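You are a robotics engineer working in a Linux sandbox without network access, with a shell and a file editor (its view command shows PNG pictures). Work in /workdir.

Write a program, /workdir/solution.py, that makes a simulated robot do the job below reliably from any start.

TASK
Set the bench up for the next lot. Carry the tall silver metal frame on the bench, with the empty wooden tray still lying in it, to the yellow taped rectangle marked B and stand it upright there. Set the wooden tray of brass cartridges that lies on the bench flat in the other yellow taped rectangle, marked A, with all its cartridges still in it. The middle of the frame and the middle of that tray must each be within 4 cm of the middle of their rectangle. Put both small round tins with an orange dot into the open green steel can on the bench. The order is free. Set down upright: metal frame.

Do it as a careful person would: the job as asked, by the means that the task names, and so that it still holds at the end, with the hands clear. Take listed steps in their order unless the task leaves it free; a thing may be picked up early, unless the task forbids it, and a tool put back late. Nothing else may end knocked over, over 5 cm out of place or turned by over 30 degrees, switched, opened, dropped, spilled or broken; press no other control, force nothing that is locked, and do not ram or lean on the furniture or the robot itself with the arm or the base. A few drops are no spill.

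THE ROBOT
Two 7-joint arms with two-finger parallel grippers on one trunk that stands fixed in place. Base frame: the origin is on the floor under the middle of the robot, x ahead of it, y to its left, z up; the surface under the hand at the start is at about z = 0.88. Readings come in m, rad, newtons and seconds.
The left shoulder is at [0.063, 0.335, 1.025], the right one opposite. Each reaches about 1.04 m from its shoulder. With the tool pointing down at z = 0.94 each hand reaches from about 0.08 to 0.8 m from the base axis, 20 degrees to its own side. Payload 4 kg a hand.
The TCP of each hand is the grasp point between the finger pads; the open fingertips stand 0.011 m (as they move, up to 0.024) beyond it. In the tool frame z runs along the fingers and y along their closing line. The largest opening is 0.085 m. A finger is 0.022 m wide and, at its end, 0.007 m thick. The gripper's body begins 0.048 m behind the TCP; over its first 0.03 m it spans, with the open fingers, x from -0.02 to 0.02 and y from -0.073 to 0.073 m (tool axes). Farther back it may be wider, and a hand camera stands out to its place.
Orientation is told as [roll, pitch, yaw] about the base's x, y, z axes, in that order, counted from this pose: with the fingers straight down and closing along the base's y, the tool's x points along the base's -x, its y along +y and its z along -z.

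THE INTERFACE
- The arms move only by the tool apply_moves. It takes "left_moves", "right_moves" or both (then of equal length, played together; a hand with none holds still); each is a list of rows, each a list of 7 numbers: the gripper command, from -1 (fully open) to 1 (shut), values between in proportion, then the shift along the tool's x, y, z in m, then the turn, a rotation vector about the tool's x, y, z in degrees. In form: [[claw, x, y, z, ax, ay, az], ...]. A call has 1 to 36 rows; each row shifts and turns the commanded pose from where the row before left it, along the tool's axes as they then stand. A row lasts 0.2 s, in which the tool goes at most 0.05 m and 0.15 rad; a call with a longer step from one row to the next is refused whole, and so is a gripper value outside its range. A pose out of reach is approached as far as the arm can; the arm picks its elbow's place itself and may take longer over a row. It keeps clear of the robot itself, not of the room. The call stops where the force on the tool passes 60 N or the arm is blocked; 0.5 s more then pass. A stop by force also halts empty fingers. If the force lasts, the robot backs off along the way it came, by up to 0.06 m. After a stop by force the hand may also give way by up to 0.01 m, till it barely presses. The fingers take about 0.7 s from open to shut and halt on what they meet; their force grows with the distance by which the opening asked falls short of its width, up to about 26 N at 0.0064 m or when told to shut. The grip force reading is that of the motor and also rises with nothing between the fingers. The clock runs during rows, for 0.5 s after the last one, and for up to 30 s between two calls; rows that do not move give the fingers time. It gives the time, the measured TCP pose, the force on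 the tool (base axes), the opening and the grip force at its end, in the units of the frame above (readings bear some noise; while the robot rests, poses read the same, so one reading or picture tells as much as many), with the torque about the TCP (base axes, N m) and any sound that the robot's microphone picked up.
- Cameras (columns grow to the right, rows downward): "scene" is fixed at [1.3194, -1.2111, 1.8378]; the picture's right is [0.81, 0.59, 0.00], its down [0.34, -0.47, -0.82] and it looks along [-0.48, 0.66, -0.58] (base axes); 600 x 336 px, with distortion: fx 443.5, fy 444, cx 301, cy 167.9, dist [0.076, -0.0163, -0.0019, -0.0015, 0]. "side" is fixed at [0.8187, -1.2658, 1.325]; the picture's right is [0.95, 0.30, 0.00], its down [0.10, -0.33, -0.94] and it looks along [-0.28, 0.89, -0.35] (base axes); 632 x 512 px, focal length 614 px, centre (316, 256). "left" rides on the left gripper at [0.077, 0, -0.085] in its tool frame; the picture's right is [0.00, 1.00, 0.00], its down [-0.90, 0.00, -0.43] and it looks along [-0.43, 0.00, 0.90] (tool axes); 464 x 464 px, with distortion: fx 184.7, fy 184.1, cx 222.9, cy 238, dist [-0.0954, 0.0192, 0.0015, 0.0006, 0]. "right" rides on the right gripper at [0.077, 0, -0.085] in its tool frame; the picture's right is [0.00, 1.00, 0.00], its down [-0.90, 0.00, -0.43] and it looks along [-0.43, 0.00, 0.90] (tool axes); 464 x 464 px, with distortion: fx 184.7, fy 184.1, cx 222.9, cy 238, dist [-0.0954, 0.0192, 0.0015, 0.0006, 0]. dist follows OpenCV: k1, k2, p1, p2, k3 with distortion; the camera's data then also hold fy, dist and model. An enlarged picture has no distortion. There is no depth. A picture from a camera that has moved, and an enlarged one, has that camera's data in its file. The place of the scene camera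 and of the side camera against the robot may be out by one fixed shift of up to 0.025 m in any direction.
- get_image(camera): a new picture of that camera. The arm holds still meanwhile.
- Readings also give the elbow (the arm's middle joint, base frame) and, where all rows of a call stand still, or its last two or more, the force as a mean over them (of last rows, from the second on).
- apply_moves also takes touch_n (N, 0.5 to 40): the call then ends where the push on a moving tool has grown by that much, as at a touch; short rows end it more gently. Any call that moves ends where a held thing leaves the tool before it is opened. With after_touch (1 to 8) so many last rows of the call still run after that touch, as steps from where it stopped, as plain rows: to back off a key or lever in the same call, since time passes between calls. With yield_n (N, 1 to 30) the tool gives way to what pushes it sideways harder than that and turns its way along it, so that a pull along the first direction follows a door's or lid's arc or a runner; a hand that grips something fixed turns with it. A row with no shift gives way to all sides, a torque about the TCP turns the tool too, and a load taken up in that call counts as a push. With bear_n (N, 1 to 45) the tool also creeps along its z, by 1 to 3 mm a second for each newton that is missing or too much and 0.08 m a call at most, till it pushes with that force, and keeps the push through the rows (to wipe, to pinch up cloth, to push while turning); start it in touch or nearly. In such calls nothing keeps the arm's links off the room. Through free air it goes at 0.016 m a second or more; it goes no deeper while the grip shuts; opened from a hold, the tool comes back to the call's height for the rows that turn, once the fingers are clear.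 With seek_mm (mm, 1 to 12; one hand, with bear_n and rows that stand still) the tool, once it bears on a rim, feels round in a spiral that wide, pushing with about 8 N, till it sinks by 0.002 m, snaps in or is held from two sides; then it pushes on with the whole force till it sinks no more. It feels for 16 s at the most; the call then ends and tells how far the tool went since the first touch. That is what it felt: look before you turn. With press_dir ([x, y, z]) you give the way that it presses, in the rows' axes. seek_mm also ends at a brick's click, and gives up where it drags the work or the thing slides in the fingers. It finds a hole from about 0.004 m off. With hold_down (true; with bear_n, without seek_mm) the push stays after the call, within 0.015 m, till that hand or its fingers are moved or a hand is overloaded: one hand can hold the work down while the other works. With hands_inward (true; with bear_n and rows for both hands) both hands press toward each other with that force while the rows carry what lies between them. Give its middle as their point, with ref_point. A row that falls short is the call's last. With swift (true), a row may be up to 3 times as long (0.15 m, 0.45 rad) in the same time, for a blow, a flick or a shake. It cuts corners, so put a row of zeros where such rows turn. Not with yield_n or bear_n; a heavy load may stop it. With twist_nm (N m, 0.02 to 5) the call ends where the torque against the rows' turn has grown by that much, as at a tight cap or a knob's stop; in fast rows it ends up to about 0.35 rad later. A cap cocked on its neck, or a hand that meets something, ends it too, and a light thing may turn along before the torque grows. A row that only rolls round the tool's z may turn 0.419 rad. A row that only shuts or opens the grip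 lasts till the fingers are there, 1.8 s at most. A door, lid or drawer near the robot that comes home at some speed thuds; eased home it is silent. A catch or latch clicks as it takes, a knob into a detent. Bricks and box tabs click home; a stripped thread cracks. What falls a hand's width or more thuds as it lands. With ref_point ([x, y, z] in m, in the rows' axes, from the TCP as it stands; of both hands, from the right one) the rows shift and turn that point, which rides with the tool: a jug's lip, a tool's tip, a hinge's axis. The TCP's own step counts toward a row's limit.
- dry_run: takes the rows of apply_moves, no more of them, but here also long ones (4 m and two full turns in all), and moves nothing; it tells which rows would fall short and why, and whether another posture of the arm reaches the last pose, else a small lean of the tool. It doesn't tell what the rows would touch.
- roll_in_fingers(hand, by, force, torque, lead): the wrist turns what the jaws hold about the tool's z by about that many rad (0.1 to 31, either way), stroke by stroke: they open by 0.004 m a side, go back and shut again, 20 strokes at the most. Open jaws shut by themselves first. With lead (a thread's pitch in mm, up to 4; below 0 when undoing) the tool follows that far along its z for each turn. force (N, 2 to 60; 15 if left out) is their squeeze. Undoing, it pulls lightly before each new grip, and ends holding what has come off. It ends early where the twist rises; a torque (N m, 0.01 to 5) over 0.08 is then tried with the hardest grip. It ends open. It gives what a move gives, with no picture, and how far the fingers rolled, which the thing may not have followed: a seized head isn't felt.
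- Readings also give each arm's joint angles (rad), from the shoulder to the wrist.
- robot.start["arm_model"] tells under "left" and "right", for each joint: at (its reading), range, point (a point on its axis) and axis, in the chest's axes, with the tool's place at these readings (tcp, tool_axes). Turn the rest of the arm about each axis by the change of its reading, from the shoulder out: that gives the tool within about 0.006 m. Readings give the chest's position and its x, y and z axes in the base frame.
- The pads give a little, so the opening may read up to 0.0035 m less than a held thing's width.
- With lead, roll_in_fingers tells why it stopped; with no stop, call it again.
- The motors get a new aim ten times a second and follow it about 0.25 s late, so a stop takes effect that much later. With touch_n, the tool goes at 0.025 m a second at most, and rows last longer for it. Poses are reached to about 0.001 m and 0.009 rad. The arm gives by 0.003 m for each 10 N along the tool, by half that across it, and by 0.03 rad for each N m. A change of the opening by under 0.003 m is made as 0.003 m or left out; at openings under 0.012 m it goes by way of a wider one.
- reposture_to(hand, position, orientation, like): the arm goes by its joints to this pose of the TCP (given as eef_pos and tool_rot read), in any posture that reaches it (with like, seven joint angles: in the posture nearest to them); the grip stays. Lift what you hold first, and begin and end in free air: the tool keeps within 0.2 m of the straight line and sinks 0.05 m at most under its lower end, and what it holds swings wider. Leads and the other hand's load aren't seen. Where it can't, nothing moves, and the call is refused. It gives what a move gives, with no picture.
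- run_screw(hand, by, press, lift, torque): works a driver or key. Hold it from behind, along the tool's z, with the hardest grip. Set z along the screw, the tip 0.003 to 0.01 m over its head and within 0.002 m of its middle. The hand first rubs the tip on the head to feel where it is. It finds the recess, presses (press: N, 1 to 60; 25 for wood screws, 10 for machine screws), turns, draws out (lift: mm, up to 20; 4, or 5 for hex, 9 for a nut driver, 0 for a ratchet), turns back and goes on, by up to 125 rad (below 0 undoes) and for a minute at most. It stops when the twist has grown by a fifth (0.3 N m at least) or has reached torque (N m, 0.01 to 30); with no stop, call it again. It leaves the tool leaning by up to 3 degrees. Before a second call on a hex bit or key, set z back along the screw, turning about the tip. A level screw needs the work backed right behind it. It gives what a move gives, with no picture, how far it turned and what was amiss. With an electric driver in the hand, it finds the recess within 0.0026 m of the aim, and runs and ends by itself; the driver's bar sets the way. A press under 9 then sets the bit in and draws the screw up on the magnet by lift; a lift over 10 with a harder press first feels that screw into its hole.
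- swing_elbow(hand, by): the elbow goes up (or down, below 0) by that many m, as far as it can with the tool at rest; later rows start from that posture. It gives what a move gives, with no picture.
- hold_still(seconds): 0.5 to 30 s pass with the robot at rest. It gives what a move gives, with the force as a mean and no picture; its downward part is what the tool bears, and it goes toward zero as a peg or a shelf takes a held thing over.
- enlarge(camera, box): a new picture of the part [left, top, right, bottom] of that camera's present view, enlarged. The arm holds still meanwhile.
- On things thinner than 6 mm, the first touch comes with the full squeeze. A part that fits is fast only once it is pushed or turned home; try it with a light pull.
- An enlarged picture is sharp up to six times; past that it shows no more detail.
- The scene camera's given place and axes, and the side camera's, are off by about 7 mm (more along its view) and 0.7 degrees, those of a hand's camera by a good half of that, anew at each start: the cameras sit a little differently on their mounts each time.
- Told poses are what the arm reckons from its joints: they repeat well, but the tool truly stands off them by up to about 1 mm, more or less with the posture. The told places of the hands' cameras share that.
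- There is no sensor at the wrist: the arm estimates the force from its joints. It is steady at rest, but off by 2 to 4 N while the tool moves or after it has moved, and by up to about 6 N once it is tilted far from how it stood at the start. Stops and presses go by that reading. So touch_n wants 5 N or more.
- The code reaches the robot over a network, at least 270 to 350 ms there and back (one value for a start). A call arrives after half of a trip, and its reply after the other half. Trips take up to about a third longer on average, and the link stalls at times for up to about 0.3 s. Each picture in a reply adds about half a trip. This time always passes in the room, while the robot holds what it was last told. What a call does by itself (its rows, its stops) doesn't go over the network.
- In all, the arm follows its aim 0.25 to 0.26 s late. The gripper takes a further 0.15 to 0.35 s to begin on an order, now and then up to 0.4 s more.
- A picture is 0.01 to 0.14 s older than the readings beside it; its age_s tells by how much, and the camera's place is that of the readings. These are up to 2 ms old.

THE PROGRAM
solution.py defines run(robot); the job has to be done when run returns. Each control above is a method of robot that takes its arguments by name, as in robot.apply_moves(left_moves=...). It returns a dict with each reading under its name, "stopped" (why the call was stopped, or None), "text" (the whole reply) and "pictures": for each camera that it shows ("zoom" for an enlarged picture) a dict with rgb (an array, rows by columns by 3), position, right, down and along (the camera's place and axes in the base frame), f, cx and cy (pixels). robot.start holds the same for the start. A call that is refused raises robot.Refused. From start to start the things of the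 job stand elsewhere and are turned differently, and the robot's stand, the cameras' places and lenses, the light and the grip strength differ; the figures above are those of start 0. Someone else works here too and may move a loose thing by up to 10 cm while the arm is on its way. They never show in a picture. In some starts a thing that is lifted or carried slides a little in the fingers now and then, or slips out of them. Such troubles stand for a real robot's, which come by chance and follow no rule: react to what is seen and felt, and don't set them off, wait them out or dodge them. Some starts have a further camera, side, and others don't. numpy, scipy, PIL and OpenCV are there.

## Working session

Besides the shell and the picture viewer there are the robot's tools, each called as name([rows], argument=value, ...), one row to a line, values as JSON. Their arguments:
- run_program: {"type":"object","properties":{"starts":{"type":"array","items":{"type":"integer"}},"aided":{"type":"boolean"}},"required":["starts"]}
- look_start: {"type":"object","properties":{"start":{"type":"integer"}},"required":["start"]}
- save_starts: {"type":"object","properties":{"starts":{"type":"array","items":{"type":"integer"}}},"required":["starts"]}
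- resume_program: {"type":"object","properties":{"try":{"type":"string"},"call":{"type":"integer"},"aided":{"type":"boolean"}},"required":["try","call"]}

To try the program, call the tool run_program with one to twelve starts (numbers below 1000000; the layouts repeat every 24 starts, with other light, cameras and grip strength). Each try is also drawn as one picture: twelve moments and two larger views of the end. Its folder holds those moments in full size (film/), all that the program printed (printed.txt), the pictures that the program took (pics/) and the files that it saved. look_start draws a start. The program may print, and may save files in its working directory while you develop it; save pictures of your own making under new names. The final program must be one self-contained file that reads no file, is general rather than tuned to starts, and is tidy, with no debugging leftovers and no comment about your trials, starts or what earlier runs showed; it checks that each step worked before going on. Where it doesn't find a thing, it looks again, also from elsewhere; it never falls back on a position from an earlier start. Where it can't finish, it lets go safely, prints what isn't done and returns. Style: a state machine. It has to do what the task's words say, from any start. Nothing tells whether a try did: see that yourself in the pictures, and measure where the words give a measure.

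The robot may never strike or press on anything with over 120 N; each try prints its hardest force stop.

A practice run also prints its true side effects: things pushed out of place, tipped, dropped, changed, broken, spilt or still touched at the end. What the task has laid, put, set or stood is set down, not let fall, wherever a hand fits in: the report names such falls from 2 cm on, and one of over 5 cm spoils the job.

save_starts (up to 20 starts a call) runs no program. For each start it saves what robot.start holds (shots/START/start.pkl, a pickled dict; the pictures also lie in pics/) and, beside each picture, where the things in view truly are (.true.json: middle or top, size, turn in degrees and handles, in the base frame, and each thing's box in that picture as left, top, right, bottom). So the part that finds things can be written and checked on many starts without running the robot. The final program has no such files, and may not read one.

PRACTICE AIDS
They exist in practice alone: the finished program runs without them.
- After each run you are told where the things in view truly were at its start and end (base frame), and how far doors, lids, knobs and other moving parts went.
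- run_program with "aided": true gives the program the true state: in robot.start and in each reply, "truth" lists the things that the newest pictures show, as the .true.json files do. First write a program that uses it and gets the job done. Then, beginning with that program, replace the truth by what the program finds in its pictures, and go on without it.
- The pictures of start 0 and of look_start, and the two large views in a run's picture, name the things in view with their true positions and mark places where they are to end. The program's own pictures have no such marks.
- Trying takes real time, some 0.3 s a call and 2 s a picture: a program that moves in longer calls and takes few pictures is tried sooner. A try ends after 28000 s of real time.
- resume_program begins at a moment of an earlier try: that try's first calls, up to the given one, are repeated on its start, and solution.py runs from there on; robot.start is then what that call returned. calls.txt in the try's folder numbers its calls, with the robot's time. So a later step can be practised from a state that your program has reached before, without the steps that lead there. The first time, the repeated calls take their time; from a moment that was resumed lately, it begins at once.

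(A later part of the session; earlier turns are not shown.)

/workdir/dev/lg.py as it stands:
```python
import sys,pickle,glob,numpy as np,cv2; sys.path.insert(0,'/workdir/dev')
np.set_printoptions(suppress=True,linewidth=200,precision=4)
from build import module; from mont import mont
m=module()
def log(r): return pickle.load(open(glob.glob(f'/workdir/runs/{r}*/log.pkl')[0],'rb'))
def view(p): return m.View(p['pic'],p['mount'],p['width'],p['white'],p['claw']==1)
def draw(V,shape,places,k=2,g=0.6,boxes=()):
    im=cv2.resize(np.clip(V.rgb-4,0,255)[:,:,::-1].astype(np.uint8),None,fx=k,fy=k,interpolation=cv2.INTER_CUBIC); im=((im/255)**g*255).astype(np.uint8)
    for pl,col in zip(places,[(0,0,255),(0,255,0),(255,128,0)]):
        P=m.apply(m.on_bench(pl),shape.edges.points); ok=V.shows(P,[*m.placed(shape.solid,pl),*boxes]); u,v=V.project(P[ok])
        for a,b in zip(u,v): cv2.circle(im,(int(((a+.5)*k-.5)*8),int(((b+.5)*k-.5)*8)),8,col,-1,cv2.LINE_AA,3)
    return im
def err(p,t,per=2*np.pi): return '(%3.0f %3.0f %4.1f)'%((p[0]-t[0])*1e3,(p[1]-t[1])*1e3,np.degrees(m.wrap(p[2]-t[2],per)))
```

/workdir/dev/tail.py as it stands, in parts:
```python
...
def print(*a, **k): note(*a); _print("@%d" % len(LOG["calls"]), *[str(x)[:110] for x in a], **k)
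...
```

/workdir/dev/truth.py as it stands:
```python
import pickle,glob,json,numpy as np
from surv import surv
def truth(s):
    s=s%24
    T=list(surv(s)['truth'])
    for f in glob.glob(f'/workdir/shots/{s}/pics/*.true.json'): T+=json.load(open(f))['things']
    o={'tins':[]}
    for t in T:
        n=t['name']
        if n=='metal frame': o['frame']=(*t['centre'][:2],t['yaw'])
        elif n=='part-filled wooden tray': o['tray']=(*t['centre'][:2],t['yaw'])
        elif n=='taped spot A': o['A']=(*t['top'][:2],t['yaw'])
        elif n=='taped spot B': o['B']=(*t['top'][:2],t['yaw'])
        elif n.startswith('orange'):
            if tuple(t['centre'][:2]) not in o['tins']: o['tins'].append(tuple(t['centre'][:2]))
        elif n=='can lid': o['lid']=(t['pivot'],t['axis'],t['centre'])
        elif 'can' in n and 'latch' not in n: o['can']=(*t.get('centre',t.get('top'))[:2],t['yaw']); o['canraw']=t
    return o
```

```bash
cd /workdir && cat src/40_find.py src/30_view.py
```

```text
# ------------------------------------------------------------------------------------- finding things

Shape = namedtuple("Shape", "edges solid")
Sighting = namedtuple("Sighting", "place quality")

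TRAY_MOUTH = Box(pose([0, 0, 2 * TRAY_HALF[2]]), np.array([TRAY_HALF[0] - TRAY_WALL, 0.1205, 1e-4]))
MOUTH_OUTLINE = [edge for edge in box_segments(TRAY_MOUTH) if edge[:, 2].min() > 0.024]
TRAY_SHAPE = Shape(lines(box_segments(*TRAY) + MOUTH_OUTLINE, 0.006), TRAY)
FLANGE_OUTLINE = np.array([(0.057, 0.0665, 0.15), (0.037, 0.0665, 0.273), (0.082, 0.0665, 0.273), (0.082, 0.0665, 0.15)])
TAB_OUTLINE = np.array([(0.082, 0.0375, 0.276), (0.082, 0.0375, 0.3295), (0.082, 0, 0.3295)])
PLATE_OUTLINE = [outline[k:k + 2] * (s, t, 1) for outline in (FLANGE_OUTLINE, TAB_OUTLINE)
                 for k in range(len(outline) - 1) for s, t in product(SIDES, SIDES)]
FRAME_SHEETS = [*(span((0.077 * s, 0.082 * s), (-0.0665, 0.0665), (0, 0.273)) for s in SIDES),
                *(span((0.055 * s, 0.082 * s), (0.0625 * t, 0.0665 * t), (0, 0.273)) for s, t in product(SIDES, SIDES))]
FRAME_SHAPE = Shape(lines(box_segments(FRAME_BLOCK, *FRAME_ENDS, FRAME_TRAY) + PLATE_OUTLINE, 0.007),
                    [FRAME_BLOCK, FRAME_TRAY, *FRAME_ENDS, *FRAME_TABS, *FRAME_SHEETS])
FRAME_TOP = lines([edge for edge in box_segments(FRAME_BLOCK, *FRAME_ENDS) if edge[:, 2].min() > BLOCK_HEIGHT], 0.003)
LID_OUTLINE = [((0.002, 0.081 * s, z), (0.302, 0.081 * s, z)) for s in SIDES for z in (-0.0065, 0.016)]
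LID_OUTLINE += [((x, -0.081, -0.0065), (x, 0.081, -0.0065)) for x in (0.002, 0.302)]
LID_SHEETS = [span((0.002, 0.302), (-0.081, 0.081), (-0.0065, 0), LID_AXES),
              *(span((0.002, 0.302), (0.078 * s, 0.081 * s), (-0.0065, 0.016), LID_AXES) for s in SIDES)]
CAN_SHAPE = Shape(lines([*box_segments(CAN_BODY), *apply(LID_AXES, LID_OUTLINE)], 0.01), [CAN_BODY, *LID_SHEETS])
RING = np.array([heading(angle) for angle in np.arange(40) * np.pi / 20])
TIN_RINGS = np.vstack([RING * 0.0078, RING[::2] * 0.023])         # round the dot and round the top
TIN_SHAPE = Shape(Edges(TIN_RINGS + [0, 0, TIN_HEIGHT], unit(np.cross(TIN_RINGS, [0, 0, 1]))), [])

MAP_STEP = 0.005
MAP = bench_grid((0.2, 1.1), (-0.85, 0.85), MAP_STEP, 0)[..., :2]


def bench_map(views, name, height, boxes=(), unseen=0.0):
    """A layer of each view, laid out on a level plane at this height over the bench."""
    points = np.dstack([MAP, np.full(MAP.shape[:2], BENCH + height)])
    maps = [np.where(view.shows(points, boxes), view.read(view.layer(name), points), unseen) for view in views]
    return np.array(maps, np.float32)


def match_rectangle(field, half, yaws, hollow=None, surround=0.02):
    """Where a rectangle (or a band `hollow` wide along its edge) stands out most from what surrounds it."""
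    x, y = np.meshgrid(*[np.arange(-42, 43) * MAP_STEP] * 2, indexing="ij")
    best = Sighting(None, -np.inf)
    for yaw in yaws:
        along, across = x * np.cos(yaw) + y * np.sin(yaw), y * np.cos(yaw) - x * np.sin(yaw)
        outside = np.maximum(np.abs(along) - half[0], np.abs(across) - half[1])
        on = (outside <= 0) & (outside >= -(hollow or 1))
        off = (outside < surround) & (outside > -(hollow or 1) - surround) & ~on
        response = cv2.filter2D(field, -1, on / on.sum() - off / off.sum(), borderType=cv2.BORDER_CONSTANT)
        cell = np.unravel_index(np.argmax(response), response.shape)
        if response[cell] > best.quality:
            best = Sighting(np.array([*MAP[cell], yaw]), float(response[cell]))
    return best


def map_clear_of(boxes, margin):
    return distances(np.dstack([MAP, np.full(MAP.shape[:2], BENCH + 0.01)]), boxes).min(-1) > margin


def level_edges(view, points, boxes=()):
    """The edges that a view shows on a level grid: their strength times the cosine and sine of twice their normal's angle."""
    light = view.read(view.layer("light"), points)
    dx, dy = np.gradient(light)
    slope = np.hypot(dx, dy) + 1e-6
    return np.array([dx * dx - dy * dy, 2 * dx * dy]) * view.shows(points, boxes) / (
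        slope * (slope + 0.015 * (blurred(light, 6) + 0.3)))


def match_outline(field, weights, normals):
    """How well a field of level edges shows an outline, given as a grid of weights and normals' angles, round each cell."""
    return sum(cv2.filter2D(part, -1, weights * wave(2 * normals)) for part, wave in zip(field, (np.cos, np.sin))) / weights.sum()


def peaks_of(response, points, least, yaws=0.0):
    """The places at which a response on a level grid is highest, the best first."""
    peaks = (response == cv2.dilate(response, np.ones((31, 31)))) & (response > least)
    places = np.dstack([points[..., :2], np.broadcast_to(yaws, response.shape)])
    return sorted(map(Sighting, places[peaks], response[peaks].tolist()), key=lambda sighting: -sighting.quality)


def edge_match(shape, views, near, blur, boxes=()):
    """A score for places close to `near`: how well the views show the shape's edges there, at most 1."""
    seen = [view.shows(moved(shape.edges, on_bench(near)).points, [*placed(shape.solid, near), *boxes]) for view in views]
    middle = on_bench(near)[:3, 3]
    parts = [(view, Edges(*(values[shown] for values in shape.edges)), round(blur * view.pixels_per_metre(middle), 1))
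             for view, shown in zip(views, seen) if shown.any()]
    count = max(sum(shown.sum() for shown in seen), 0.15 * len(shape.edges.points))
    return lambda places: np.zeros(len(places)) + sum(
        view.edge_strength(moved(edges, on_bench(places)), sigma).sum(-1) for view, edges, sigma in parts) / count


def fit(shape, views, place, reach=0.02, swing=0.12, boxes=(), pull=0.0):
    """The place near `place` at which the shape's edges match the pictures best. `pull` keeps it there in case of doubt."""

    def score(near, blur):
        match = edge_match(shape, views, near, blur, boxes)
        return lambda places: match(places) - pull * np.linalg.norm((places - place) * [1, 1, 0.15], axis=1)

    yaw_step = 0.035 if swing else 0.0
    rough, _ = best_of(score(place, 0.004), grid_round(place, (reach, reach, swing), (0.004, 0.004, yaw_step)))
    fine, _ = climb(score(rough, 0.001), rough, (0.002, 0.002, yaw_step / 2), 2)
    return Sighting(*climb(score(fine, 0), fine, (0.0008, 0.0008, yaw_step / 6), 3))


def find_spots(views):
    """The two taped rectangles, the left one first."""
    tape, spots = bench_map(views, "tape", 0).max(0), []
    for _ in range(2):
        spot = match_rectangle(tape, SPOT_HALF + TAPE_WIDTH, np.radians(np.arange(-9, 10, 1.5)), TAPE_WIDTH, 0.012)
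        if spot.quality < 0.15:
            return None
        spots.append(spot.place)
        tape *= map_clear_of(placed([Box(np.eye(4), np.array([*SPOT_HALF, 1]))], spot.place), TAPE_WIDTH + 0.012)
    return sorted(spots, key=lambda spot: -spot[1])


def read_letter(view, spot):
    """The letter inside a rectangle, told by its holes: one in an A, two in a B."""
    inside = bench_grid(*(SPOT_HALF[:, None] + TAPE_WIDTH) * [-1, 1], 0.0006, -BENCH)
    light = view.read(view.layer("light"), apply(on_bench(spot), inside))
    ground = cv2.morphologyEx(blurred(light, 2), cv2.MORPH_CLOSE, np.ones((45, 45), np.uint8))
    ground = np.minimum(ground, cv2.medianBlur(np.uint8(np.clip(100 * ground, 0, 255)), 91) / 100)
    for threshold in (0.65, 0.75, 0.55):
        contours, tree = cv2.findContours(np.uint8(light < threshold * ground), cv2.RETR_CCOMP, cv2.CHAIN_APPROX_NONE)
        for index, contour in enumerate(contours):
            left, top, width, height = cv2.boundingRect(contour)
            if not (28 < width < 52 and 34 < height < 54 and ground[top:top + height, left:left + width].min() > 0.6):
                continue
            holes = sum(parent == index and cv2.contourArea(other) > 20 for other, parent in zip(contours, tree[0, :, 3]))
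            filled = cv2.contourArea(cv2.convexHull(contour)) / (width * height)
            if holes == 1 and filled < 0.7:
                return "A"
            if holes == 2 and filled > 0.78:
                return "B"
    return None


def find_tray(views, boxes):
    """The tray of cartridges, roughly: wood and brass, and the brass makes it striped."""
    wood = [cv2.morphologyEx(image, cv2.MORPH_CLOSE, np.ones((3, 3))) for image in bench_map(views, "wood or brass", 0.02, boxes)]
    stripes = [np.clip(blurred(np.abs(image - blurred(image, 2)), 2) / 0.12, 0, 1) for image in bench_map(views, "light", 0.02)]
    return match_rectangle(np.multiply(wood, stripes).max(0), TRAY_HALF, np.radians(np.arange(0, 180, 6)))


def fit_tray(view, place, reach, boxes=()):
    """A cartridge has edges much like those of an end wall, so along the tray its outline is matched by colour."""
    found = fit(TRAY_SHAPE, [view], place, reach, 5 * reach, boxes).place
    along = np.array([*heading(found[2] + np.pi / 2)[:2], 0])
    found = found + along * np.dot(place - found, along)
    probes = bench_grid(*np.outer(TRAY_HALF[:2] + [-0.01, 0.04], SIDES), 0.002, -BENCH).reshape(-1, 3)
    for stretch in (reach, reach / 2):
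        points = apply(on_bench(found), probes)
        weights = np.where(view.shows(points, placed(TRAY, found)), -1.0, 1.0) * view.shows(points, boxes)
        if (weights < 0).sum() < 50:        # neither end is in the picture
            break
        found, _ = best_of(lambda places: view.read(view.layer("wood", 1), apply(on_bench(places), probes)) @ weights,
                           found + np.outer(grid_round([0], [stretch], [0.001]), along))
    nearby = grid_round(found, (0.003, 0.003, 0.016), (0.001, 0.001, 0.004))
    return Sighting(*best_of(edge_match(TRAY_SHAPE, [view], found, 0.0005, boxes), nearby))


def fuller_end(view, tray):
    """Above zero if the end slot at the tray's -y holds a cartridge and the other is empty; below zero the other way round.

    Brass has a bright streak along it, and is less red than wood.
    """
    strip = bench_grid((-0.035, 0.035), (END_SLOT - 0.009, END_SLOT + 0.005), 0.002, 0.021 - BENCH)
    points = apply(on_bench(tray), [strip * (1, end, 1) for end in SIDES])
    if view.shows(points).mean() < 0.9:
        return 0.0
    red, green, _ = np.moveaxis(np.log(view.read(view.rgb / view.white, points).mean(1) + 0.01), 2, 0)
    brass = green.max(1) + 2 * (green - red).max(1)
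    return float(brass[0] - brass[1])


def find_frame(views):
    """The frame, first roughly by the outline of its top."""
    step, size, yaws = 0.003, 33, np.radians(np.arange(0, 180, 4))
    points = bench_grid((0.25, 1.05), (-0.7, 0.7), step, FRAME_TOP.points[0, 2])
    field = [blurred(part, 1) for part in sum(level_edges(view, points) for view in views) / len(views)]
    responses = []
    for yaw in yaws:
        outline, (weights, normals) = moved(FRAME_TOP, turn("z", yaw)), np.zeros((2, 2 * size + 1, 2 * size + 1))
        cells = tuple(np.round(outline.points[:, :2].T / step).astype(int) + size)
        weights[cells], normals[cells] = 1, np.arctan2(outline.directions[:, 0], -outline.directions[:, 1])
        responses.append(match_outline(field, weights, normals))
    tops = peaks_of(np.max(responses, 0), points, 0, yaws[np.argmax(responses, 0)])
    return max((fit(FRAME_SHAPE, views, top.place, 0.012, 0.1) for top in tops[:3]), key=lambda found: found.quality)


def fit_frame(view, place, reach):
    """Many of the frame's edges run alike, so a match close by must also be better than any farther off."""
    return max((fit(FRAME_SHAPE, [view], place, search, 0.1) for search in (reach, 0.11)), key=lambda found: found.quality)


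def find_can(views, boxes):
    """The can, first roughly as the place at which its body and its lid look dark from everywhere."""
    dark = bench_map(views, "dark", 0.09, boxes, unseen=1.0).min(0)
    middles = MAP[::3, ::3][dark[::3, ::3] > 0.5]
    if not len(middles):
        return Sighting(None, 0.0)
    inside = outline_points([box._replace(half=np.maximum(box.half - 0.012, 0)) for box in (CAN_BODY, CAN_LID)])

    def darkness(places):
        points = apply(on_bench(places), inside)
        return sum(np.where(view.shows(points, boxes), view.read(view.layer("dark", 1.5), points), 0.75).mean(-1)
                   for view in views)

    yaws = [end + skew for end in (0, np.pi) for skew in np.radians(np.arange(-42, 43, 6))]
    rough, _ = best_of(darkness, np.array([(*middle, yaw) for middle in middles for yaw in yaws]))
    return fit(CAN_SHAPE, views, rough, 0.036, 0.14, boxes)


def tin_level(middle, reach, step):
    """A level grid at the height of a tin's top, with room for a tin within `reach` of the middle."""
    return bench_grid(*(middle[k] + np.multiply(SIDES, reach[k] + 0.03) for k in (0, 1)), step, TIN_HEIGHT)


def find_dots(views, middle, reach, boxes=()):
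    """Places with an orange dot in a grey disc of a tin's size, the clearest first."""
    step = 0.002
    points = tin_level(middle, reach, step)
    offsets = np.stack(np.meshgrid(*[np.arange(-12, 13) * step] * 2, indexing="ij"), -1)
    radius, sector = np.linalg.norm(offsets, axis=2), (np.arctan2(offsets[..., 1], offsets[..., 0]) // (np.pi / 3)) % 6
    response = np.zeros(points.shape[:2], np.float32)
    for view in views:
        warmth = view.read(view.layer("warmth"), points)
        round_it = np.array([mean_over(warmth, (radius > 0.015) & (radius < 0.023) & (sector == k)) for k in range(6)])
        contrast = mean_over(warmth, radius < 0.007) - round_it.max(0) - np.maximum(round_it.mean(0) - 0.08, 0)
        response = np.maximum(response, contrast * view.shows(points, boxes))
    return peaks_of(response, points, 0.08)


def find_discs(view, middle, reach, boxes=()):
    """Places with a disc of a tin's size and no coloured dot, which is how a tin looks upside down; the clearest first."""
    step = 0.0015
    points = tin_level(middle, (reach, reach), step)
    x, y = np.meshgrid(*[np.arange(-20, 21) * step] * 2, indexing="ij")
    radius, angle = np.hypot(x, y), np.arctan2(y, x)
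    roundness = match_outline(level_edges(view, points, boxes), np.exp(-((radius - TIN_RADIUS) / 0.001) ** 2), angle)
    tint = np.diff(np.log(view.read(view.rgb, points) + 1), axis=2)
    dotted = np.linalg.norm(mean_over(tint, radius < 0.007) - mean_over(tint, (radius > 0.012) & (radius < 0.022)), axis=2)
    return peaks_of(roundness - 2 * np.maximum(dotted - 0.06, 0), points, 0.45)


def fit_upright_tin(view, place, reach, boxes=()):
    """The tin with an orange dot next to a place, in a close or an enlarged view."""
    dots = [dot.place for dot in find_dots([view], place, (reach, reach), boxes) if dot.quality > 0.2]
    if not dots:
        return Sighting(place, 0.0)
    return fit(TIN_SHAPE, [view], min(dots, key=lambda dot: apart(dot, place)), 0.008, 0, boxes)


def fit_tin(view, place, reach, boxes=()):
    """The tin next to a place, whichever side of it is up."""
    sightings = [fit_upright_tin(view, place, reach, boxes), *find_discs(view, place, reach, boxes)]
    return max(sightings, key=lambda found: found.quality)


def find_tins_in_can(view, can):
    """The middles, in the can's axes, of bright discs of a tin's size on its dark floor."""
    step = 0.003
    floor = bench_grid((0.004 - CAN_HALF_LENGTH, CAN_HALF_LENGTH - 0.004), (0.004 - CAN_HALF_WIDTH, CAN_HALF_WIDTH - 0.004),
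                       step, CAN_FLOOR + TIN_HEIGHT - BENCH)
    points = apply(on_bench(can), floor)
    shown = view.shows(points, placed([*CAN_SHEETS, CAN_LID], can)).astype(np.float32)
    light = view.read(view.layer("light"), points)
    radius = np.hypot(*np.meshgrid(*[np.arange(-14, 15) * step] * 2))

    def share_and_mean(mask):
        share = mean_over(shown, mask)
        return share, mean_over(shown * light, mask) / np.maximum(share, 1e-3)

    (disc_share, disc), (ring_share, ring) = share_and_mean(radius < 0.023), share_and_mean((radius > 0.032) & (radius < 0.042))
    response = np.log((disc + 0.05) / (ring + 0.05)) * (disc_share > 0.6) * (ring_share > 0.3) * (disc > 0.35)
    peaks = (response == cv2.dilate(response, np.ones((23, 23)))) & (response > 0.5)
    return list(floor[peaks])


# ------------------------------------------------------------------------------------------ pictures

CAMERA_MOUNT = pose([0.077, 0, -0.085]) @ turn("y", np.radians(-25.5)) @ turn("z", np.pi / 2)
Edges = namedtuple("Edges", "points directions")


def blurred(image, sigma):
    return cv2.GaussianBlur(image, (0, 0), sigma) if sigma else image


def mean_over(image, mask):
    return cv2.filter2D(image, -1, mask / mask.sum(), borderType=cv2.BORDER_CONSTANT)


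class View:
    """A picture from a hand camera, which can be read at points in the room."""

    def __init__(self, picture, mount_error, opening, white=None, holding=False):
        self.rgb = picture["rgb"].astype(np.float32) + 4
        self.pose = pose(picture["position"], np.stack([picture[k] for k in ("right", "down", "along")], 1)) @ mount_error
        self.focal = np.array([picture["f"], picture.get("fy", picture["f"])], np.float32)
        self.centre = np.array([picture["cx"], picture["cy"]], np.float32)
        self.lens = np.array(picture.get("dist", np.zeros(5)), np.float32)
        self.opening, self.holding, self.layers = opening, holding, {}
        self.white = self.bench_colour() if white is None else white

    def rays(self, points):
        """Sideways and downward slopes of the rays to the points; far off the picture for points behind."""
        local = (points - self.pose[:3, 3]).astype(np.float32) @ self.pose[:3, :3].astype(np.float32)
        depth = np.maximum(local[..., 2], 1e-3)
        return np.clip(local[..., 0] / depth, -3, 3), np.clip(local[..., 1] / depth, -3, 3)

    def project(self, points):
        x, y = self.rays(points)
        k1, k2, p1, p2, k3 = self.lens
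        r = x * x + y * y
        scale = 1 + r * (k1 + r * (k2 + r * k3))
        return (self.centre[0] + self.focal[0] * (x * scale + 2 * p1 * x * y + p2 * (r + 2 * x * x)),
                self.centre[1] + self.focal[1] * (y * scale + p1 * (r + 2 * y * y) + 2 * p2 * x * y))

    def shows(self, points, boxes=()):
        """Which points are in the picture and hidden neither by the gripper nor by the boxes."""
        (u, v), (x, y) = self.project(points), self.rays(points)
        seen = (u > 2) & (u < self.rgb.shape[1] - 3) & (v > 2) & (v < self.rgb.shape[0] - 3)
        aside = np.abs(x) - self.opening / 0.236
        between_fingers = (aside < -0.1) & (y < 0.55) & (not self.holding)
        seen &= between_fingers | (y < np.clip(1.2 * (aside - 0.13), 0, 0.3) + (-0.04 if self.holding else 0.06))
        for box in boxes:
            inverse = np.linalg.inv(box.pose)
            eye = apply(inverse, [self.pose[:3, 3]])[0]
            sight, half = apply(inverse, points) - eye + 1e-9, np.maximum(box.half + box.radius - 0.001, 1e-4)
            crossings = np.sort([(-half - eye) / sight, (half - eye) / sight], axis=0)
            seen &= np.maximum(crossings[0].max(-1), 0) > np.minimum(crossings[1].min(-1), 1)
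        return seen

    def read(self, image, points):
        """The image's values where the points show."""
        u, v = self.project(points)
        flat = [np.resize(c, (c.size // 1024 + 1, 1024)) for c in (u, v)]
        values = cv2.remap(image, *flat, cv2.INTER_LINEAR).reshape((-1,) + image.shape[2:])
        return values[:u.size].reshape(u.shape + image.shape[2:])

    def bench_colour(self):
        points = bench_grid((0.45, 0.9), (-0.6, 0.6), 0.02, 0)
        colours = self.read(self.rgb, points)[self.shows(points)]
        return np.median(colours[colours.sum(1) >= np.percentile(colours.sum(1), 30)], axis=0)

    def layer(self, name, blur=0.0):
        """An image derived from the picture, its colours taken against those of the bench."""
        if (name, blur) not in self.layers:
            self.layers[name, blur] = blurred(self.layer(name), blur) if blur else self.derive(name)
        return self.layers[name, blur]

    def derive(self, name):
        colour = blurred(self.rgb / self.white, 0.7)
        red, green, blue = np.moveaxis(np.log(colour), 2, 0)
        light, warmth = colour.mean(2), red - blue
        if name == "edges":         # strength times the cosine and sine of twice the edge's direction
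            dx, dy = (cv2.Sobel(colour, -1, *order, scale=1 / 8) for order in ((1, 0), (0, 1)))
            tensor = np.dstack([(dx * dx - dy * dy).mean(2), 2 * (dx * dy).mean(2)])
            slope = np.linalg.norm(tensor, axis=2) ** 0.5 + 1e-6
            return tensor / (slope * (slope + 0.03 * (blurred(light, 6) + 0.3)))[..., None]
        if name == "dark":
            return np.clip((0.55 - light) / 0.2, 0, 1) * (green - red > -0.08)
        if name == "wood":
            return np.clip((red - green - 0.3 * (green - blue) - 0.03) / 0.05, 0, 1) * (warmth > 0.2) * (light > 0.1)
        if name == "wood or brass":
            return np.clip((warmth - 0.2) / 0.2, 0, 1) * np.clip((green - blue - 0.08) / 0.1, 0, 1) * (light > 0.2)
        if name == "tape":
            return np.clip((green - blue - 0.08) / 0.25, 0, 1) * (red - green < 0.15) * (light > 0.6)
        return {"light": light, "warmth": warmth}[name]

    def edge_strength(self, edges, blur):
        """How well the picture shows an edge that runs the right way, from -1 to 1, at each edge point."""
        (u, v), (u_on, v_on) = self.project(edges.points), self.project(edges.points + 0.002 * edges.directions)
        du, dv = u_on - u, v_on - v
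        field = self.read(self.layer("edges", blur), edges.points)
        return (field[..., 0] * (dv * dv - du * du) - field[..., 1] * 2 * du * dv) / (du * du + dv * dv + 1e-9)

    def pixels_per_metre(self, point):
        return float(self.focal[0] / np.linalg.norm(point - self.pose[:3, 3]))


def bench_grid(xs, ys, step, height):
    x, y = np.meshgrid(np.arange(xs[0], xs[1] + 1e-9, step), np.arange(ys[0], ys[1] + 1e-9, step), indexing="ij")
    return np.stack([x, y, np.full_like(x, BENCH + height)], -1)


def lines(segments, spacing):
    """Edge points along straight segments."""
    points, directions = [], []
    for a, b in np.array(segments, float):
        count = max(2, round(np.linalg.norm(b - a) / spacing))
        points.append(a + np.outer((np.arange(count) + 0.5) / count, b - a))
        directions.append(np.tile(unit(b - a), (count, 1)))
    return Edges(np.concatenate(points), np.concatenate(directions))


def box_segments(*boxes):
    corners = np.array(list(product(SIDES, repeat=3)))
    pairs = [(a, b) for a in range(8) for b in range(a) if np.abs(corners[a] - corners[b]).sum() == 2]
    return [apply(box.pose, corners[list(pair)] * box.half) for box in boxes for pair in pairs]


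def moved(edges, matrices):
    return Edges(apply(matrices, edges.points), edges.directions @ np.swapaxes(matrices[..., :3, :3], -1, -2))


def grid_round(middle, reach, step):
    counts = np.round(np.divide(reach, np.maximum(step, 1e-9)))
    axes = [size * np.arange(-count, count + 1) for size, count in zip(step, counts)]
    return np.asarray(middle) + np.stack(np.meshgrid(*axes, indexing="ij"), -1).reshape(-1, len(axes))


def best_of(score, candidates):
    values = np.concatenate([score(candidates[k:k + 2000]) for k in range(0, len(candidates), 2000)])
    return candidates[np.argmax(values)], float(values.max())


def climb(score, start, step, halvings):
    """Go uphill on ever finer grids."""
    step, best, value = np.array(step, float), np.array(start, float), 0.0
    for _ in range(halvings):
        for _ in range(4):
            before, (best, value) = best, best_of(score, grid_round(best, 2 * step, step))
            if (np.abs(best - before) <= 1.5 * step).all():
                break
        step /= 2
    return best, value


def find_mount_error(pictures):
    """How a hand camera truly sits, from where the open finger pads show in its pictures."""
    inner, outer, tip, root = OPEN / 2, OPEN / 2 + 0.0065, 0.011, -0.0265
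    segments = [[(x, side * y, z) for x, y, z in ends] for side in SIDES for ends in (
        ((-0.011, inner, root), (-0.011, inner, tip)), ((0.011, inner, root), (0.011, inner, tip)),
        ((0.011, outer, root), (0.011, outer, tip)), ((-0.011, inner, tip), (0.011, inner, tip)),
        ((0.011, inner, tip), (0.011, outer, tip)), ((0.011, inner, root), (0.011, outer, root)))]
    pads = moved(lines(segments, 0.002), np.linalg.inv(CAMERA_MOUNT))
    views = [View(picture, np.eye(4), OPEN, picture["rgb"].mean((0, 1)).astype(np.float32)) for picture in pictures]
    for view in views:
        view.pose = np.eye(4)

    def error_of(values):
        return pose(values[..., :3]) @ turn("z", values[..., 3])

    def score(candidates, blur):
        edges = moved(pads, np.linalg.inv(error_of(candidates)))
        return sum(view.edge_strength(edges, blur).mean(-1) for view in views) / len(views)

    rough, _ = best_of(lambda c: score(c, 1.2), grid_round(np.zeros(4), (0.01, 0.01, 0.015, 0), (0.001, 0.001, 0.0015, 0)))
    fine, _ = climb(lambda c: score(c, 0), rough, (0.0005, 0.0005, 0.001, 0.004), 3)
    return error_of(fine)
```

```bash
cd /workdir && cat dev/t_fs.py | head -60; cat dev/tail.py | head -90; python3 - <<'E'
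from PIL import Image
import glob
fs=['250_left','251_right','252_zoom','253_zoom','254_zoom','262_zoom','263_zoom','273_zoom']
ims=[Image.open(f'runs/036_start149/pics/{f}.png').convert('RGB') for f in fs]
print([i.size for i in ims])
W=400
o=Image.new('RGB',(W*4,W*2))
for k,i in enumerate(ims):
    i.thumbnail((W,W)); o.paste(i,((k%4)*W,(k//4)*W))
o.save('v/a149.png')
E
cat runs/036_start149/pics/253_zoom.json
```

```text
from lg import *; import time
from truth import truth; from feas import canpose
cv2.setNumThreads(1)
D=pickle.load(open('/workdir/v/survey_set.pkl','rb')); R=[]
e=lambda p,t,per=np.pi:(m.apart(p,t),abs(m.wrap(p[2]-t[2],per))) if p is not None else (9,9)
for d in D:
    s=int(d['run'].split('start')[1].split('_')[0])%24; c=np.array(canpose(s))*[1,1,np.pi/180]; B=np.array([*truth(s)['B'][:2],0])
    V=[view(p) for p in d['pics']]; t0=time.time(); fr=m.find_frame(V); hide=m.placed(m.FRAME_HULL,fr.place)
    tray=m.find_tray(V,hide); dt=time.time()-t0
    if d['tray'] is not None: hide=hide+m.placed(m.TRAY,d['tray'])
    can=m.find_can(V,hide); sp=m.find_spots(V) if not any(d['moved']) else [B,B-[0,.27,0]]
    row=(*e(fr.place,d['frame']),fr.quality,*(e(tray.place,d['tray']) if d['tray'] is not None else (0,0)),*e(can.place,c,2*np.pi),can.quality,max(m.apart(sp[0],B),m.apart(sp[1],B-[0,.27,0])) if sp else 9,dt); R.append(row)
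    if row[0]>0.015 or row[2]<0.33 or row[3]>0.022 or row[4]>0.12 or row[5]>0.016 or row[7]<0.38 or row[8]>0.011: print(d['run'],d['n'],d['moved'],np.round(row,3),flush=True)
R=np.array(R); print(np.percentile(R,[0,5,50,95,100],axis=0))

# ---- development logging
import pickle, time, traceback
LOG = {"pics": [], "calls": [], "events": []}
NOW = {"state": "", "job": None, "truth": {}}
def _place(t): return np.array([*t.get("centre", t.get("top"))[:2], np.radians(t.get("yaw", 0))])
def _truth(kind):
    T = NOW["truth"]
    if kind == "can":
        t = T.get("can lid")
        if not t: return [_place(t) - [-0.004 * ("centre" in t), 0, np.pi / 2] for n, t in T.items() if "steel can" in n]
        piv, c = np.array(t["pivot"][:2]), np.array(t["centre"][:2]); ax = np.array(t["axis"][:2]); d = unit([ax[1], -ax[0]])
        return [np.array([*(piv - 0.151 * d), np.arctan2(d[1], d[0])])]
    key = {"frame": "metal frame", "tray": "part-filled", "tin": "orange", "A": "taped spot A", "B": "taped spot B", "empty": "empty wooden"}[kind]
    return [_place(t) for n, t in T.items() if n.startswith(key)]
def _err(kind, p):
    ts = _truth(kind)
    if p is None: return kind + ":None"
    if not ts: return kind + ("" if not NOW["truth"] else ":?")
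    t = min(ts, key=lambda t: apart(t, p))
    return "%s(%.0f %.0f" % (kind, *(1e3 * (p[:2] - t[:2]))) + (")" if kind in ("tin", "A", "B") else " %.1f)" % np.degrees(wrap(p[2] - t[2], np.pi if kind == "frame" else 2 * np.pi)))
def note(*a): LOG["events"].append("@%d " % len(LOG["calls"]) + " ".join(map(str, a)))
_print = print
def print(*a, **k): note(*a); _print("@%d" % len(LOG["calls"]), *[str(x)[:110] for x in a], **k)
class Proxy:
    def __init__(s, robot): s.r, s.start, s.Refused = robot, robot.start, robot.Refused; s.note(robot.start)
    def note(s, o):
        for t in o.get("truth") or []: NOW["truth"][t["name"] + (str(np.round(t["centre"], 2)) if "tin" in t["name"] else "")] = t
    def __getattr__(s, name):
        def call(**kw):
            try: o = getattr(s.r, name)(**kw)
            except s.Refused as e: note("  refused", name, str(e)[:60]); raise
            s.note(o); job = NOW["job"]
            if o.get("pictures") and job:
                hand = job.hands[kw["camera"] == "right"]; sc = job.scene
                LOG["pics"].append(dict(state=NOW["state"], n=len(LOG["calls"]) + 1, hand=hand.name, zoom=name == "enlarge", pic=next(iter(o["pictures"].values())), width=hand.width, claw=hand.claw,
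                    mount=hand.mount_error, white=hand.white, truth={k: _truth(k) for k in ("frame", "tray", "tin", "can", "A", "B", "empty")}, style=job.plan and (job.plan.style.thing, job.plan.style.width),
                    scene=dict(frame=sc.frame, tray=sc.tray, can=sc.can, tins=list(sc.tins), inside=list(sc.tins_in_can), place=job.place, rectangles=sc.rectangles, spots=sc.spots)))
            LOG["calls"].append((NOW["state"], name, kw, {k: v for k, v in o.items() if k not in ("pictures", "truth")}))
            if o.get("stopped"): note("stop", NOW["state"], o["stopped"])
            if "heard" in o["text"]: print(NOW["state"], [l for l in o["text"].splitlines() if "heard" in l][0][-60:])
            return o
        return call
def _wrap(name):
    f = getattr(Job, name)
    def g(self):
        NOW["state"], NOW["job"] = name, self; note("->", name); r = f(self); sc = self.scene
        if name == "survey": note("survey x%d" % (len(sc.views) // 2), *[_err(k, p) for k, p in [("frame", sc.frame), ("tray", sc.tray), ("can", sc.can)] + [("tin", t) for t in sc.tins]], "in", len(sc.tins_in_can))
        if name == "choose" and self.plan: note("plan", self.plan.style.thing, self.plan.style.width, self.plan.hand.name, "%.1f" % self.plan.cost, np.round(self.plan.start, 3), np.round(self.plan.option.goal, 3))
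        return r
    g.__name__ = name; setattr(Job, name, g)
for _n in STATES: _wrap(_n)
_fit = fit
def fit(shape, views, *a, **k):
    r = _fit(shape, views, *a, **k)
    if NOW["state"] in ("measure_can", "lower_tin"):
        note("  fit", _err({id(CAN_SHAPE): "can", id(FRAME_SHAPE): "frame", id(TRAY_SHAPE): "tray"}.get(id(shape), "tin"), r.place), "q%.2f" % r.quality, "views", len(views))
    return r
def _logged(style):
    def f(view, place, reach):
        r = style.fit(view, place, reach); note("  look", _err(style.thing, r.place), "q%.2f" % r.quality, "shift %.0f" % (1e3 * apart(r.place, place))); return r
    return style._replace(fit=f)
TIN_PICK, FRAME_TURN, FRAME_CARRY, TRAY_SLIDE = map(_logged, (TIN_PICK, FRAME_TURN, FRAME_CARRY, TRAY_SLIDE))
def _room(self, way):
    walls, around, _ = self.gaps(polyline(way, 8)); return float(walls.min()), float(around.min())
CanEntry.room = _room
_refine = CanEntry.refine
def _ref(self, w):
    w = _refine(self, w); note("  entry room", np.round(np.multiply(self.room(w), 1e3)), "drop %.3f" % self.drop(w[-1])); return w
CanEntry.refine = _ref
def run(robot):
    t0 = time.time(); c0 = time.process_time()
    try: Job(Proxy(robot)).run()
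    except Exception: _print(traceback.format_exc()[-900:])
    LOG["start"] = robot.start; pickle.dump(LOG, open("log.pkl", "wb")); open("events.txt", "w").write("\n".join(LOG["events"]) + "\n")
    _print("real %.0f cpu %.0f" % (time.time() - t0, time.process_time() - c0))
[(464, 464), (464, 464), (464, 464), (464, 464), (464, 464), (464, 464), (464, 464), (464, 464)]
{"position": [0.3329, 0.2683, 1.5466], "right": [0.0004, -1.0, -0.001], "down": [-0.9789, -0.0001, -0.2047], "along": [0.2047, 0.0011, -0.9789], "f": 988.0, "cx": -422.2, "cy": 735.5, "age_s": 0.041}
```

View /workdir/v/a149.png

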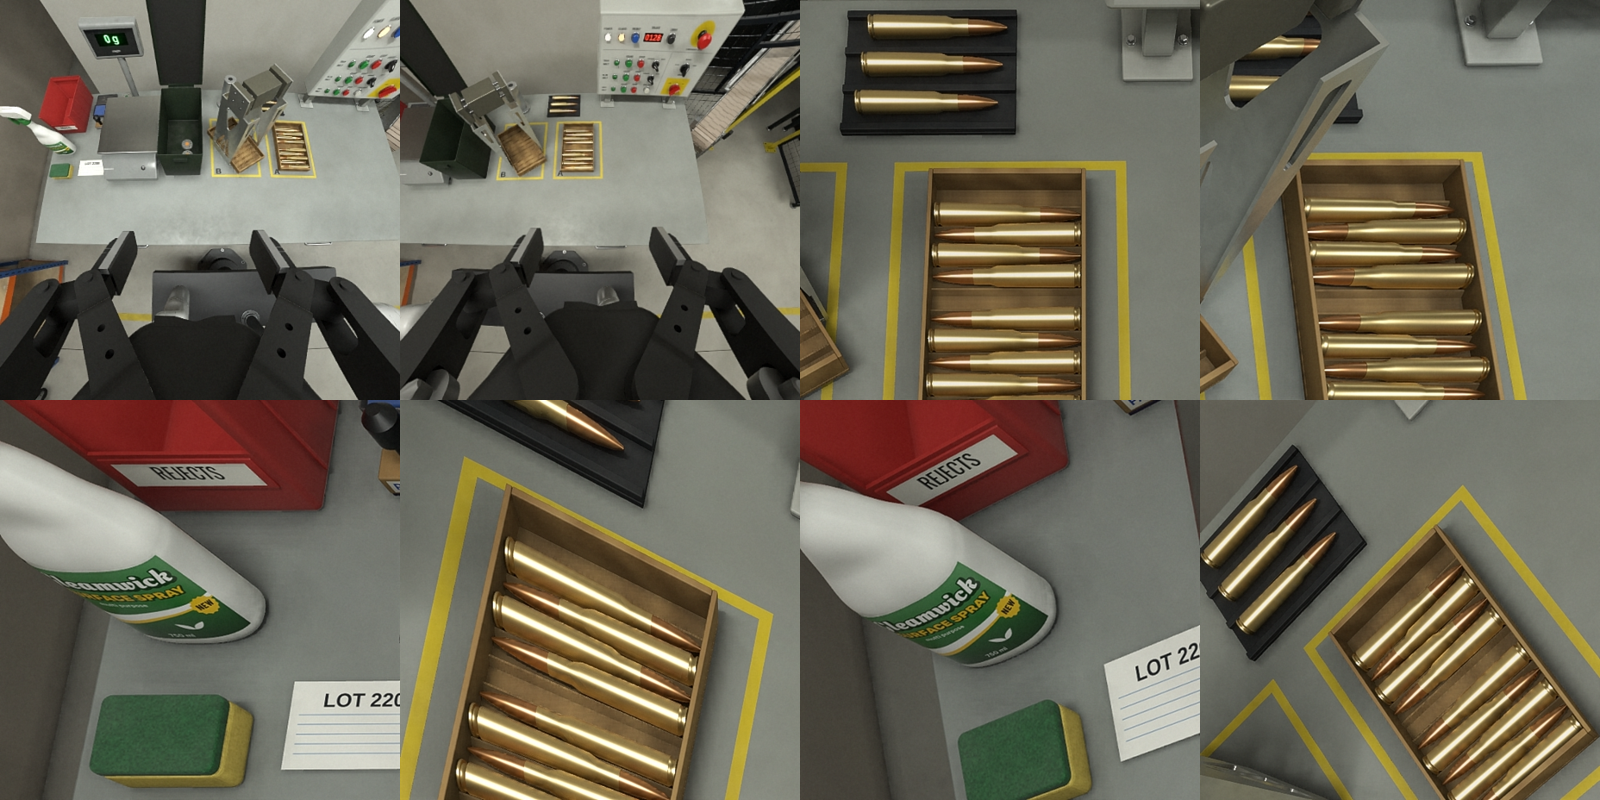

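```bash
cd /workdir && cat dev/lg.py; sed -n 1,209p src/10_base.py
```

```text
import sys,pickle,glob,numpy as np,cv2; sys.path.insert(0,'/workdir/dev')
np.set_printoptions(suppress=True,linewidth=200,precision=4)
from build import module; from mont import mont
m=module()
def log(r): return pickle.load(open(glob.glob(f'/workdir/runs/{r}*/log.pkl')[0],'rb'))
def view(p): return m.View(p['pic'],p['mount'],p['width'],p['white'],p['claw']==1)
def draw(V,shape,places,k=2,g=0.6,boxes=()):
    im=cv2.resize(np.clip(V.rgb-4,0,255)[:,:,::-1].astype(np.uint8),None,fx=k,fy=k,interpolation=cv2.INTER_CUBIC); im=((im/255)**g*255).astype(np.uint8)
    for pl,col in zip(places,[(0,0,255),(0,255,0),(255,128,0)]):
        P=m.apply(m.on_bench(pl),shape.edges.points); ok=V.shows(P,[*m.placed(shape.solid,pl),*boxes]); u,v=V.project(P[ok])
        for a,b in zip(u,v): cv2.circle(im,(int(((a+.5)*k-.5)*8),int(((b+.5)*k-.5)*8)),8,col,-1,cv2.LINE_AA,3)
    return im
def err(p,t,per=2*np.pi): return '(%3.0f %3.0f %4.1f)'%((p[0]-t[0])*1e3,(p[1]-t[1])*1e3,np.degrees(m.wrap(p[2]-t[2],per)))
"""Set the bench up for the next lot.

A state machine surveys the bench with the hand cameras, chooses a piece of work that is still open,
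does it and surveys again, until the pictures show that everything is in place.
Lengths are in metres and angles in radians; a place on the bench is (x, y, yaw).
"""
from collections import namedtuple
from contextlib import suppress
from itertools import permutations, product, takewhile

import cv2
import numpy as np
from scipy.spatial.transform import Rotation

BENCH = 0.88                # height of the bench top; the models below count their heights from it
OPEN = 0.085                # largest opening of a gripper
TIN_RADIUS, TIN_HEIGHT = 0.026, 0.014
TRAY_HALF = np.array([0.0735, 0.1255, 0.012])
TRAY_WALL = 0.004
END_SLOT = 0.1075           # from the middle of the tray
BLOCK_HEIGHT = 0.302        # middle of the block that joins the frame's side plates at the top
CAN_HALF_LENGTH, CAN_HALF_WIDTH, CAN_RIM, CAN_FLOOR = 0.145, 0.075, 0.181, 0.003
SPOT_HALF = np.array([0.143, 0.1])          # inside the tape
TAPE_WIDTH = 0.014


class Setback(Exception):
    """A step did not work out."""


class Touch(Setback):
    """A guarded move met something."""


class Refusal(Setback):
    """The robot did not begin a move."""


# --------------------------------------------------------------------------------------------- poses

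def pose(position=(0, 0, 0), rotation=np.eye(3)):
    """4 x 4 matrices from positions and rotation matrices; leading axes broadcast."""
    position, rotation = np.asarray(position, float), np.asarray(rotation, float)
    result = np.zeros(np.broadcast_shapes(position.shape[:-1], rotation.shape[:-2]) + (4, 4))
    result[..., :3, :3], result[..., :3, 3], result[..., 3, 3] = rotation, position, 1
    return result


def rotation_of(vector):
    vector = np.asarray(vector, float)
    return Rotation.from_rotvec(vector.reshape(-1, 3)).as_matrix().reshape(vector.shape + (3,))


def vector_of(rotation):
    return Rotation.from_matrix(rotation.reshape(-1, 3, 3)).as_rotvec().reshape(rotation.shape[:-1])


def turn(axis, angle):
    return pose(rotation=rotation_of(np.multiply.outer(angle, np.eye(3)["xyz".index(axis)])))


def on_bench(place, lift=0.0):
    x, y, yaw = np.moveaxis(np.asarray(place, float), -1, 0)
    return pose(np.stack(np.broadcast_arrays(x, y, BENCH + lift), -1)) @ turn("z", yaw)


def tool_pose(position, along, camera_side):
    """The fingers point along `along`; the camera lies toward `camera_side`."""
    z = unit(along)
    x = unit(camera_side - z * np.dot(camera_side, z))
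    return pose(position, np.stack([x, np.cross(z, x), z], 1))


def drawn_back(tool, distance):
    """Tool poses that lie these distances back along the fingers."""
    return tool @ pose(np.multiply.outer(distance, [0, 0, -1]))


def apply(matrix, points):
    return np.asarray(points, float) @ np.swapaxes(matrix[..., :3, :3], -1, -2) + matrix[..., None, :3, 3]


def unit(vector):
    return np.asarray(vector, float) / np.linalg.norm(vector, axis=-1, keepdims=True)


def heading(azimuth, elevation=0.0):
    return np.array([np.cos(azimuth) * np.cos(elevation), np.sin(azimuth) * np.cos(elevation), np.sin(elevation)])


def wrap(angle, period=2 * np.pi):
    return (angle + period / 2) % period - period / 2


def apart(place, other):
    return float(np.hypot(place[0] - other[0], place[1] - other[1]))


def polyline(corners, steps):
    """Points along straight legs, `steps` to a leg, with both ends."""
    legs = [np.linspace(a, b, steps, endpoint=False) for a, b in zip(corners[:-1], corners[1:])]
    return np.concatenate(legs + [np.array(corners[-1:], float)])


# -------------------------------------------------------------------------------------------- models

Box = namedtuple("Box", "pose half radius", defaults=[0.0])


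def span(x, y, z, within=np.eye(4)):
    """The box between these pairs of bounds."""
    bounds = np.sort(np.array([x, y, z], float))
    return Box(within @ pose(bounds.mean(1)), (bounds[:, 1] - bounds[:, 0]) / 2)


def capsule(a, b, radius):
    a, b = np.asarray(a, float), np.asarray(b, float)
    return Box(tool_pose((a + b) / 2, b - a, [0.6, 0.7, 0.01]), np.array([0, 0, np.linalg.norm(b - a) / 2]), radius)


def placed(boxes, place):
    return [box._replace(pose=on_bench(place) @ box.pose) for box in boxes]


def distances(points, boxes):
    """Signed distance of each point from each box, along a new last axis."""
    inverse = np.linalg.inv([box.pose for box in boxes]).astype(np.float32)
    half = np.array([box.half for box in boxes], np.float32)
    flat = points.reshape(-1, 3).astype(np.float32)
    x, y, z = (np.abs(flat @ inverse[:, k, :3].T + inverse[:, k, 3]) - half[:, k] for k in range(3))
    outside = np.sqrt(np.maximum(x, 0) ** 2 + np.maximum(y, 0) ** 2 + np.maximum(z, 0) ** 2)
    inside = np.minimum(np.maximum(np.maximum(x, y), z), 0)
    radii = np.array([box.radius for box in boxes], np.float32)
    return (outside + inside - radii).reshape(points.shape[:-1] + (len(boxes),))


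SIDES = (-1, 1)
TIN = [Box(pose([0, 0, 0.007]), np.array([0.015, 0.015, 0.0]), 0.009)]
TRAY = [Box(pose([0, 0, TRAY_HALF[2]]), TRAY_HALF)]
FRAME_BLOCK = span((-0.045, 0.045), (-0.031, 0.031), (0.276, 0.3295))
FRAME_ENDS = [span((0.0595 * s, 0.077 * s), (-0.037, 0.037), (0.2745, 0.3295)) for s in SIDES]
FRAME_TABS = [span((0.077 * s, 0.082 * s), (-0.0375, 0.0375), (0.273, 0.3295)) for s in SIDES]
FRAME_TRAY = Box(pose([0, 0, 0.017]), TRAY_HALF)
FRAME = [FRAME_BLOCK, FRAME_TRAY, *FRAME_ENDS, *FRAME_TABS,
         *(span((0.037 * s, 0.082 * s), (-0.0665, 0.0665), (0, 0.273)) for s in SIDES)]
FRAME_HULL = [span((-0.082, 0.082), (-0.066, 0.066), (0, 0.33)), FRAME_TRAY]

# The can's x points to its hinge. In the lid's axes, x runs to its free end and z toward the can.
LID_AXES = pose([0.151, 0, CAN_RIM]) @ turn("y", np.radians(-77))
CAN_BODY = span((-0.147, 0.147), (-0.077, 0.077), (0, CAN_RIM))
CAN_LID = span((0, 0.305), (-0.081, 0.081), (-0.008, 0.018), LID_AXES)
CAN_LID_FITTINGS = [span((0.295, 0.322), (-0.028, 0.028), (-0.005, 0.085), LID_AXES),
                    span((0.08, 0.22), (-0.012, 0.012), (-0.032, 0), LID_AXES)]
CAN_KEEPER = span((-0.168, -0.147), (-0.03, 0.03), (0.125, 0.165))
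CAN = [CAN_BODY, CAN_KEEPER, CAN_LID, *CAN_LID_FITTINGS]
CAN_SHEETS = [*(span((-0.147, 0.147), (0.072 * s, 0.08 * s), (0, CAN_RIM + 0.004)) for s in SIDES),
              *(span((0.142 * s, 0.15 * s), (-0.077, 0.077), (0, CAN_RIM + 0.004)) for s in SIDES)]
CAN_WALLS = [*(span((-0.2, 0.2), (CAN_HALF_WIDTH * s, 0.15 * s), (-0.1, CAN_RIM)) for s in SIDES),
             *(span((CAN_HALF_LENGTH * s, 0.2 * s), (-0.15, 0.15), (-0.1, CAN_RIM)) for s in SIDES)]

# The bench and the fittings round the work area, counted from the middle of the left-hand rectangle.
BENCH_AREA = span((-0.45, 0.33), (-0.83, 0.9), (-1, 1))
FITTINGS = [span((-0.16, 0.2), (0.33, 0.59), (0, 0.065)),           # foot of the scale
            span((-0.085, 0.2), (0.33, 0.59), (0, 0.092)),          # its platform
            span((0.19, 0.33), (0.35, 0.6), (0, 0.4)),              # its display
            span((-0.08, 0.33), (0.68, 0.95), (0, 0.3)),            # bottle and bin
            span((0.21, 0.29), (0.01, 0.09), (0, 0.15)),            # gauge
            span((0.19, 0.34), (-0.27, -0.1), (0, 0.025)),          # mat with samples
            span((0.22, 0.5), (-0.9, -0.36), (0, 0.55)),            # control panel
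            span((0.4, 0.6), (-1.5, 1.5), (0, 1.5)),                # back wall
            span((-1.0, 0.6), (-1.3, -1.05), (-0.5, 1.5))]          # fence
BENCH_SLAB = span((0.28, 1.3), (-1.0, 1.1), (BENCH - 0.3, BENCH))
TRUNK = [capsule((0, 0, 0.7), (0, 0, 2.0), 0.035),
         Box(pose([0.03, 0, 0.65]), np.array([0.13, 0.45, 0.1])),
         *(capsule((0.063, 0.335 * s, 0.7), (0.063, 0.335 * s, 1.0), 0.05) for s in SIDES)]


def fingertip_reach(width):
    """How far the fingertips stand beyond the TCP."""
    return 0.0235 - 0.0125 * (width / OPEN) ** 2.2


def hand_spheres(width):
    """Spheres (x, y, z, radius) in tool axes that fill the gripper, its camera and the wrist."""
    tip, half = fingertip_reach(width), width / 2
    spheres = [(0.06, 0, -0.15, 0.02), (0.085, 0, -0.103, 0.021), (0.055, 0, -0.118, 0.012),
               (-0.04, 0, -0.096, 0.02), (-0.04, 0, -0.112, 0.02)]
    spheres += [(0, 0, z, 0.039) for z in np.arange(-0.11, -0.27, -0.025)]
    for side in SIDES:
        spheres += [(0, side * (half + 0.012), tip - 0.042, 0.015),
                    (0.06, side * 0.03, -0.15, 0.019), (0, side * 0.022, -0.078, 0.024)]
        for edge in SIDES:
            spheres += [(edge * 0.005, side * (half + 0.005), tip - 0.006, 0.007),
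                        (edge * 0.005, side * (half + 0.006), tip - 0.02, 0.008)]
            link = np.linspace((half + 0.02, tip - 0.052), (0.057, -0.066 - 0.34 * width), 3)
            spheres += [(edge * 0.007, side * y, z, 0.013) for y, z in link]
    return np.array(spheres)


def tin_spheres(grip):
    """The same for a tin that is held by this grip."""
    rim = [0.02 * heading(angle) + [0, 0, TIN_HEIGHT / 2] for angle in np.arange(8) * np.pi / 4]
    return np.column_stack([apply(np.linalg.inv(grip), rim), np.full(8, TIN_HEIGHT / 2)])


def outline_points(boxes):
    """Corners, edge middles and face middles of boxes."""
    grid = np.array(list(product((-1, 0, 1), repeat=3)))
    return np.concatenate([apply(box.pose, grid * box.half) for box in boxes])
```

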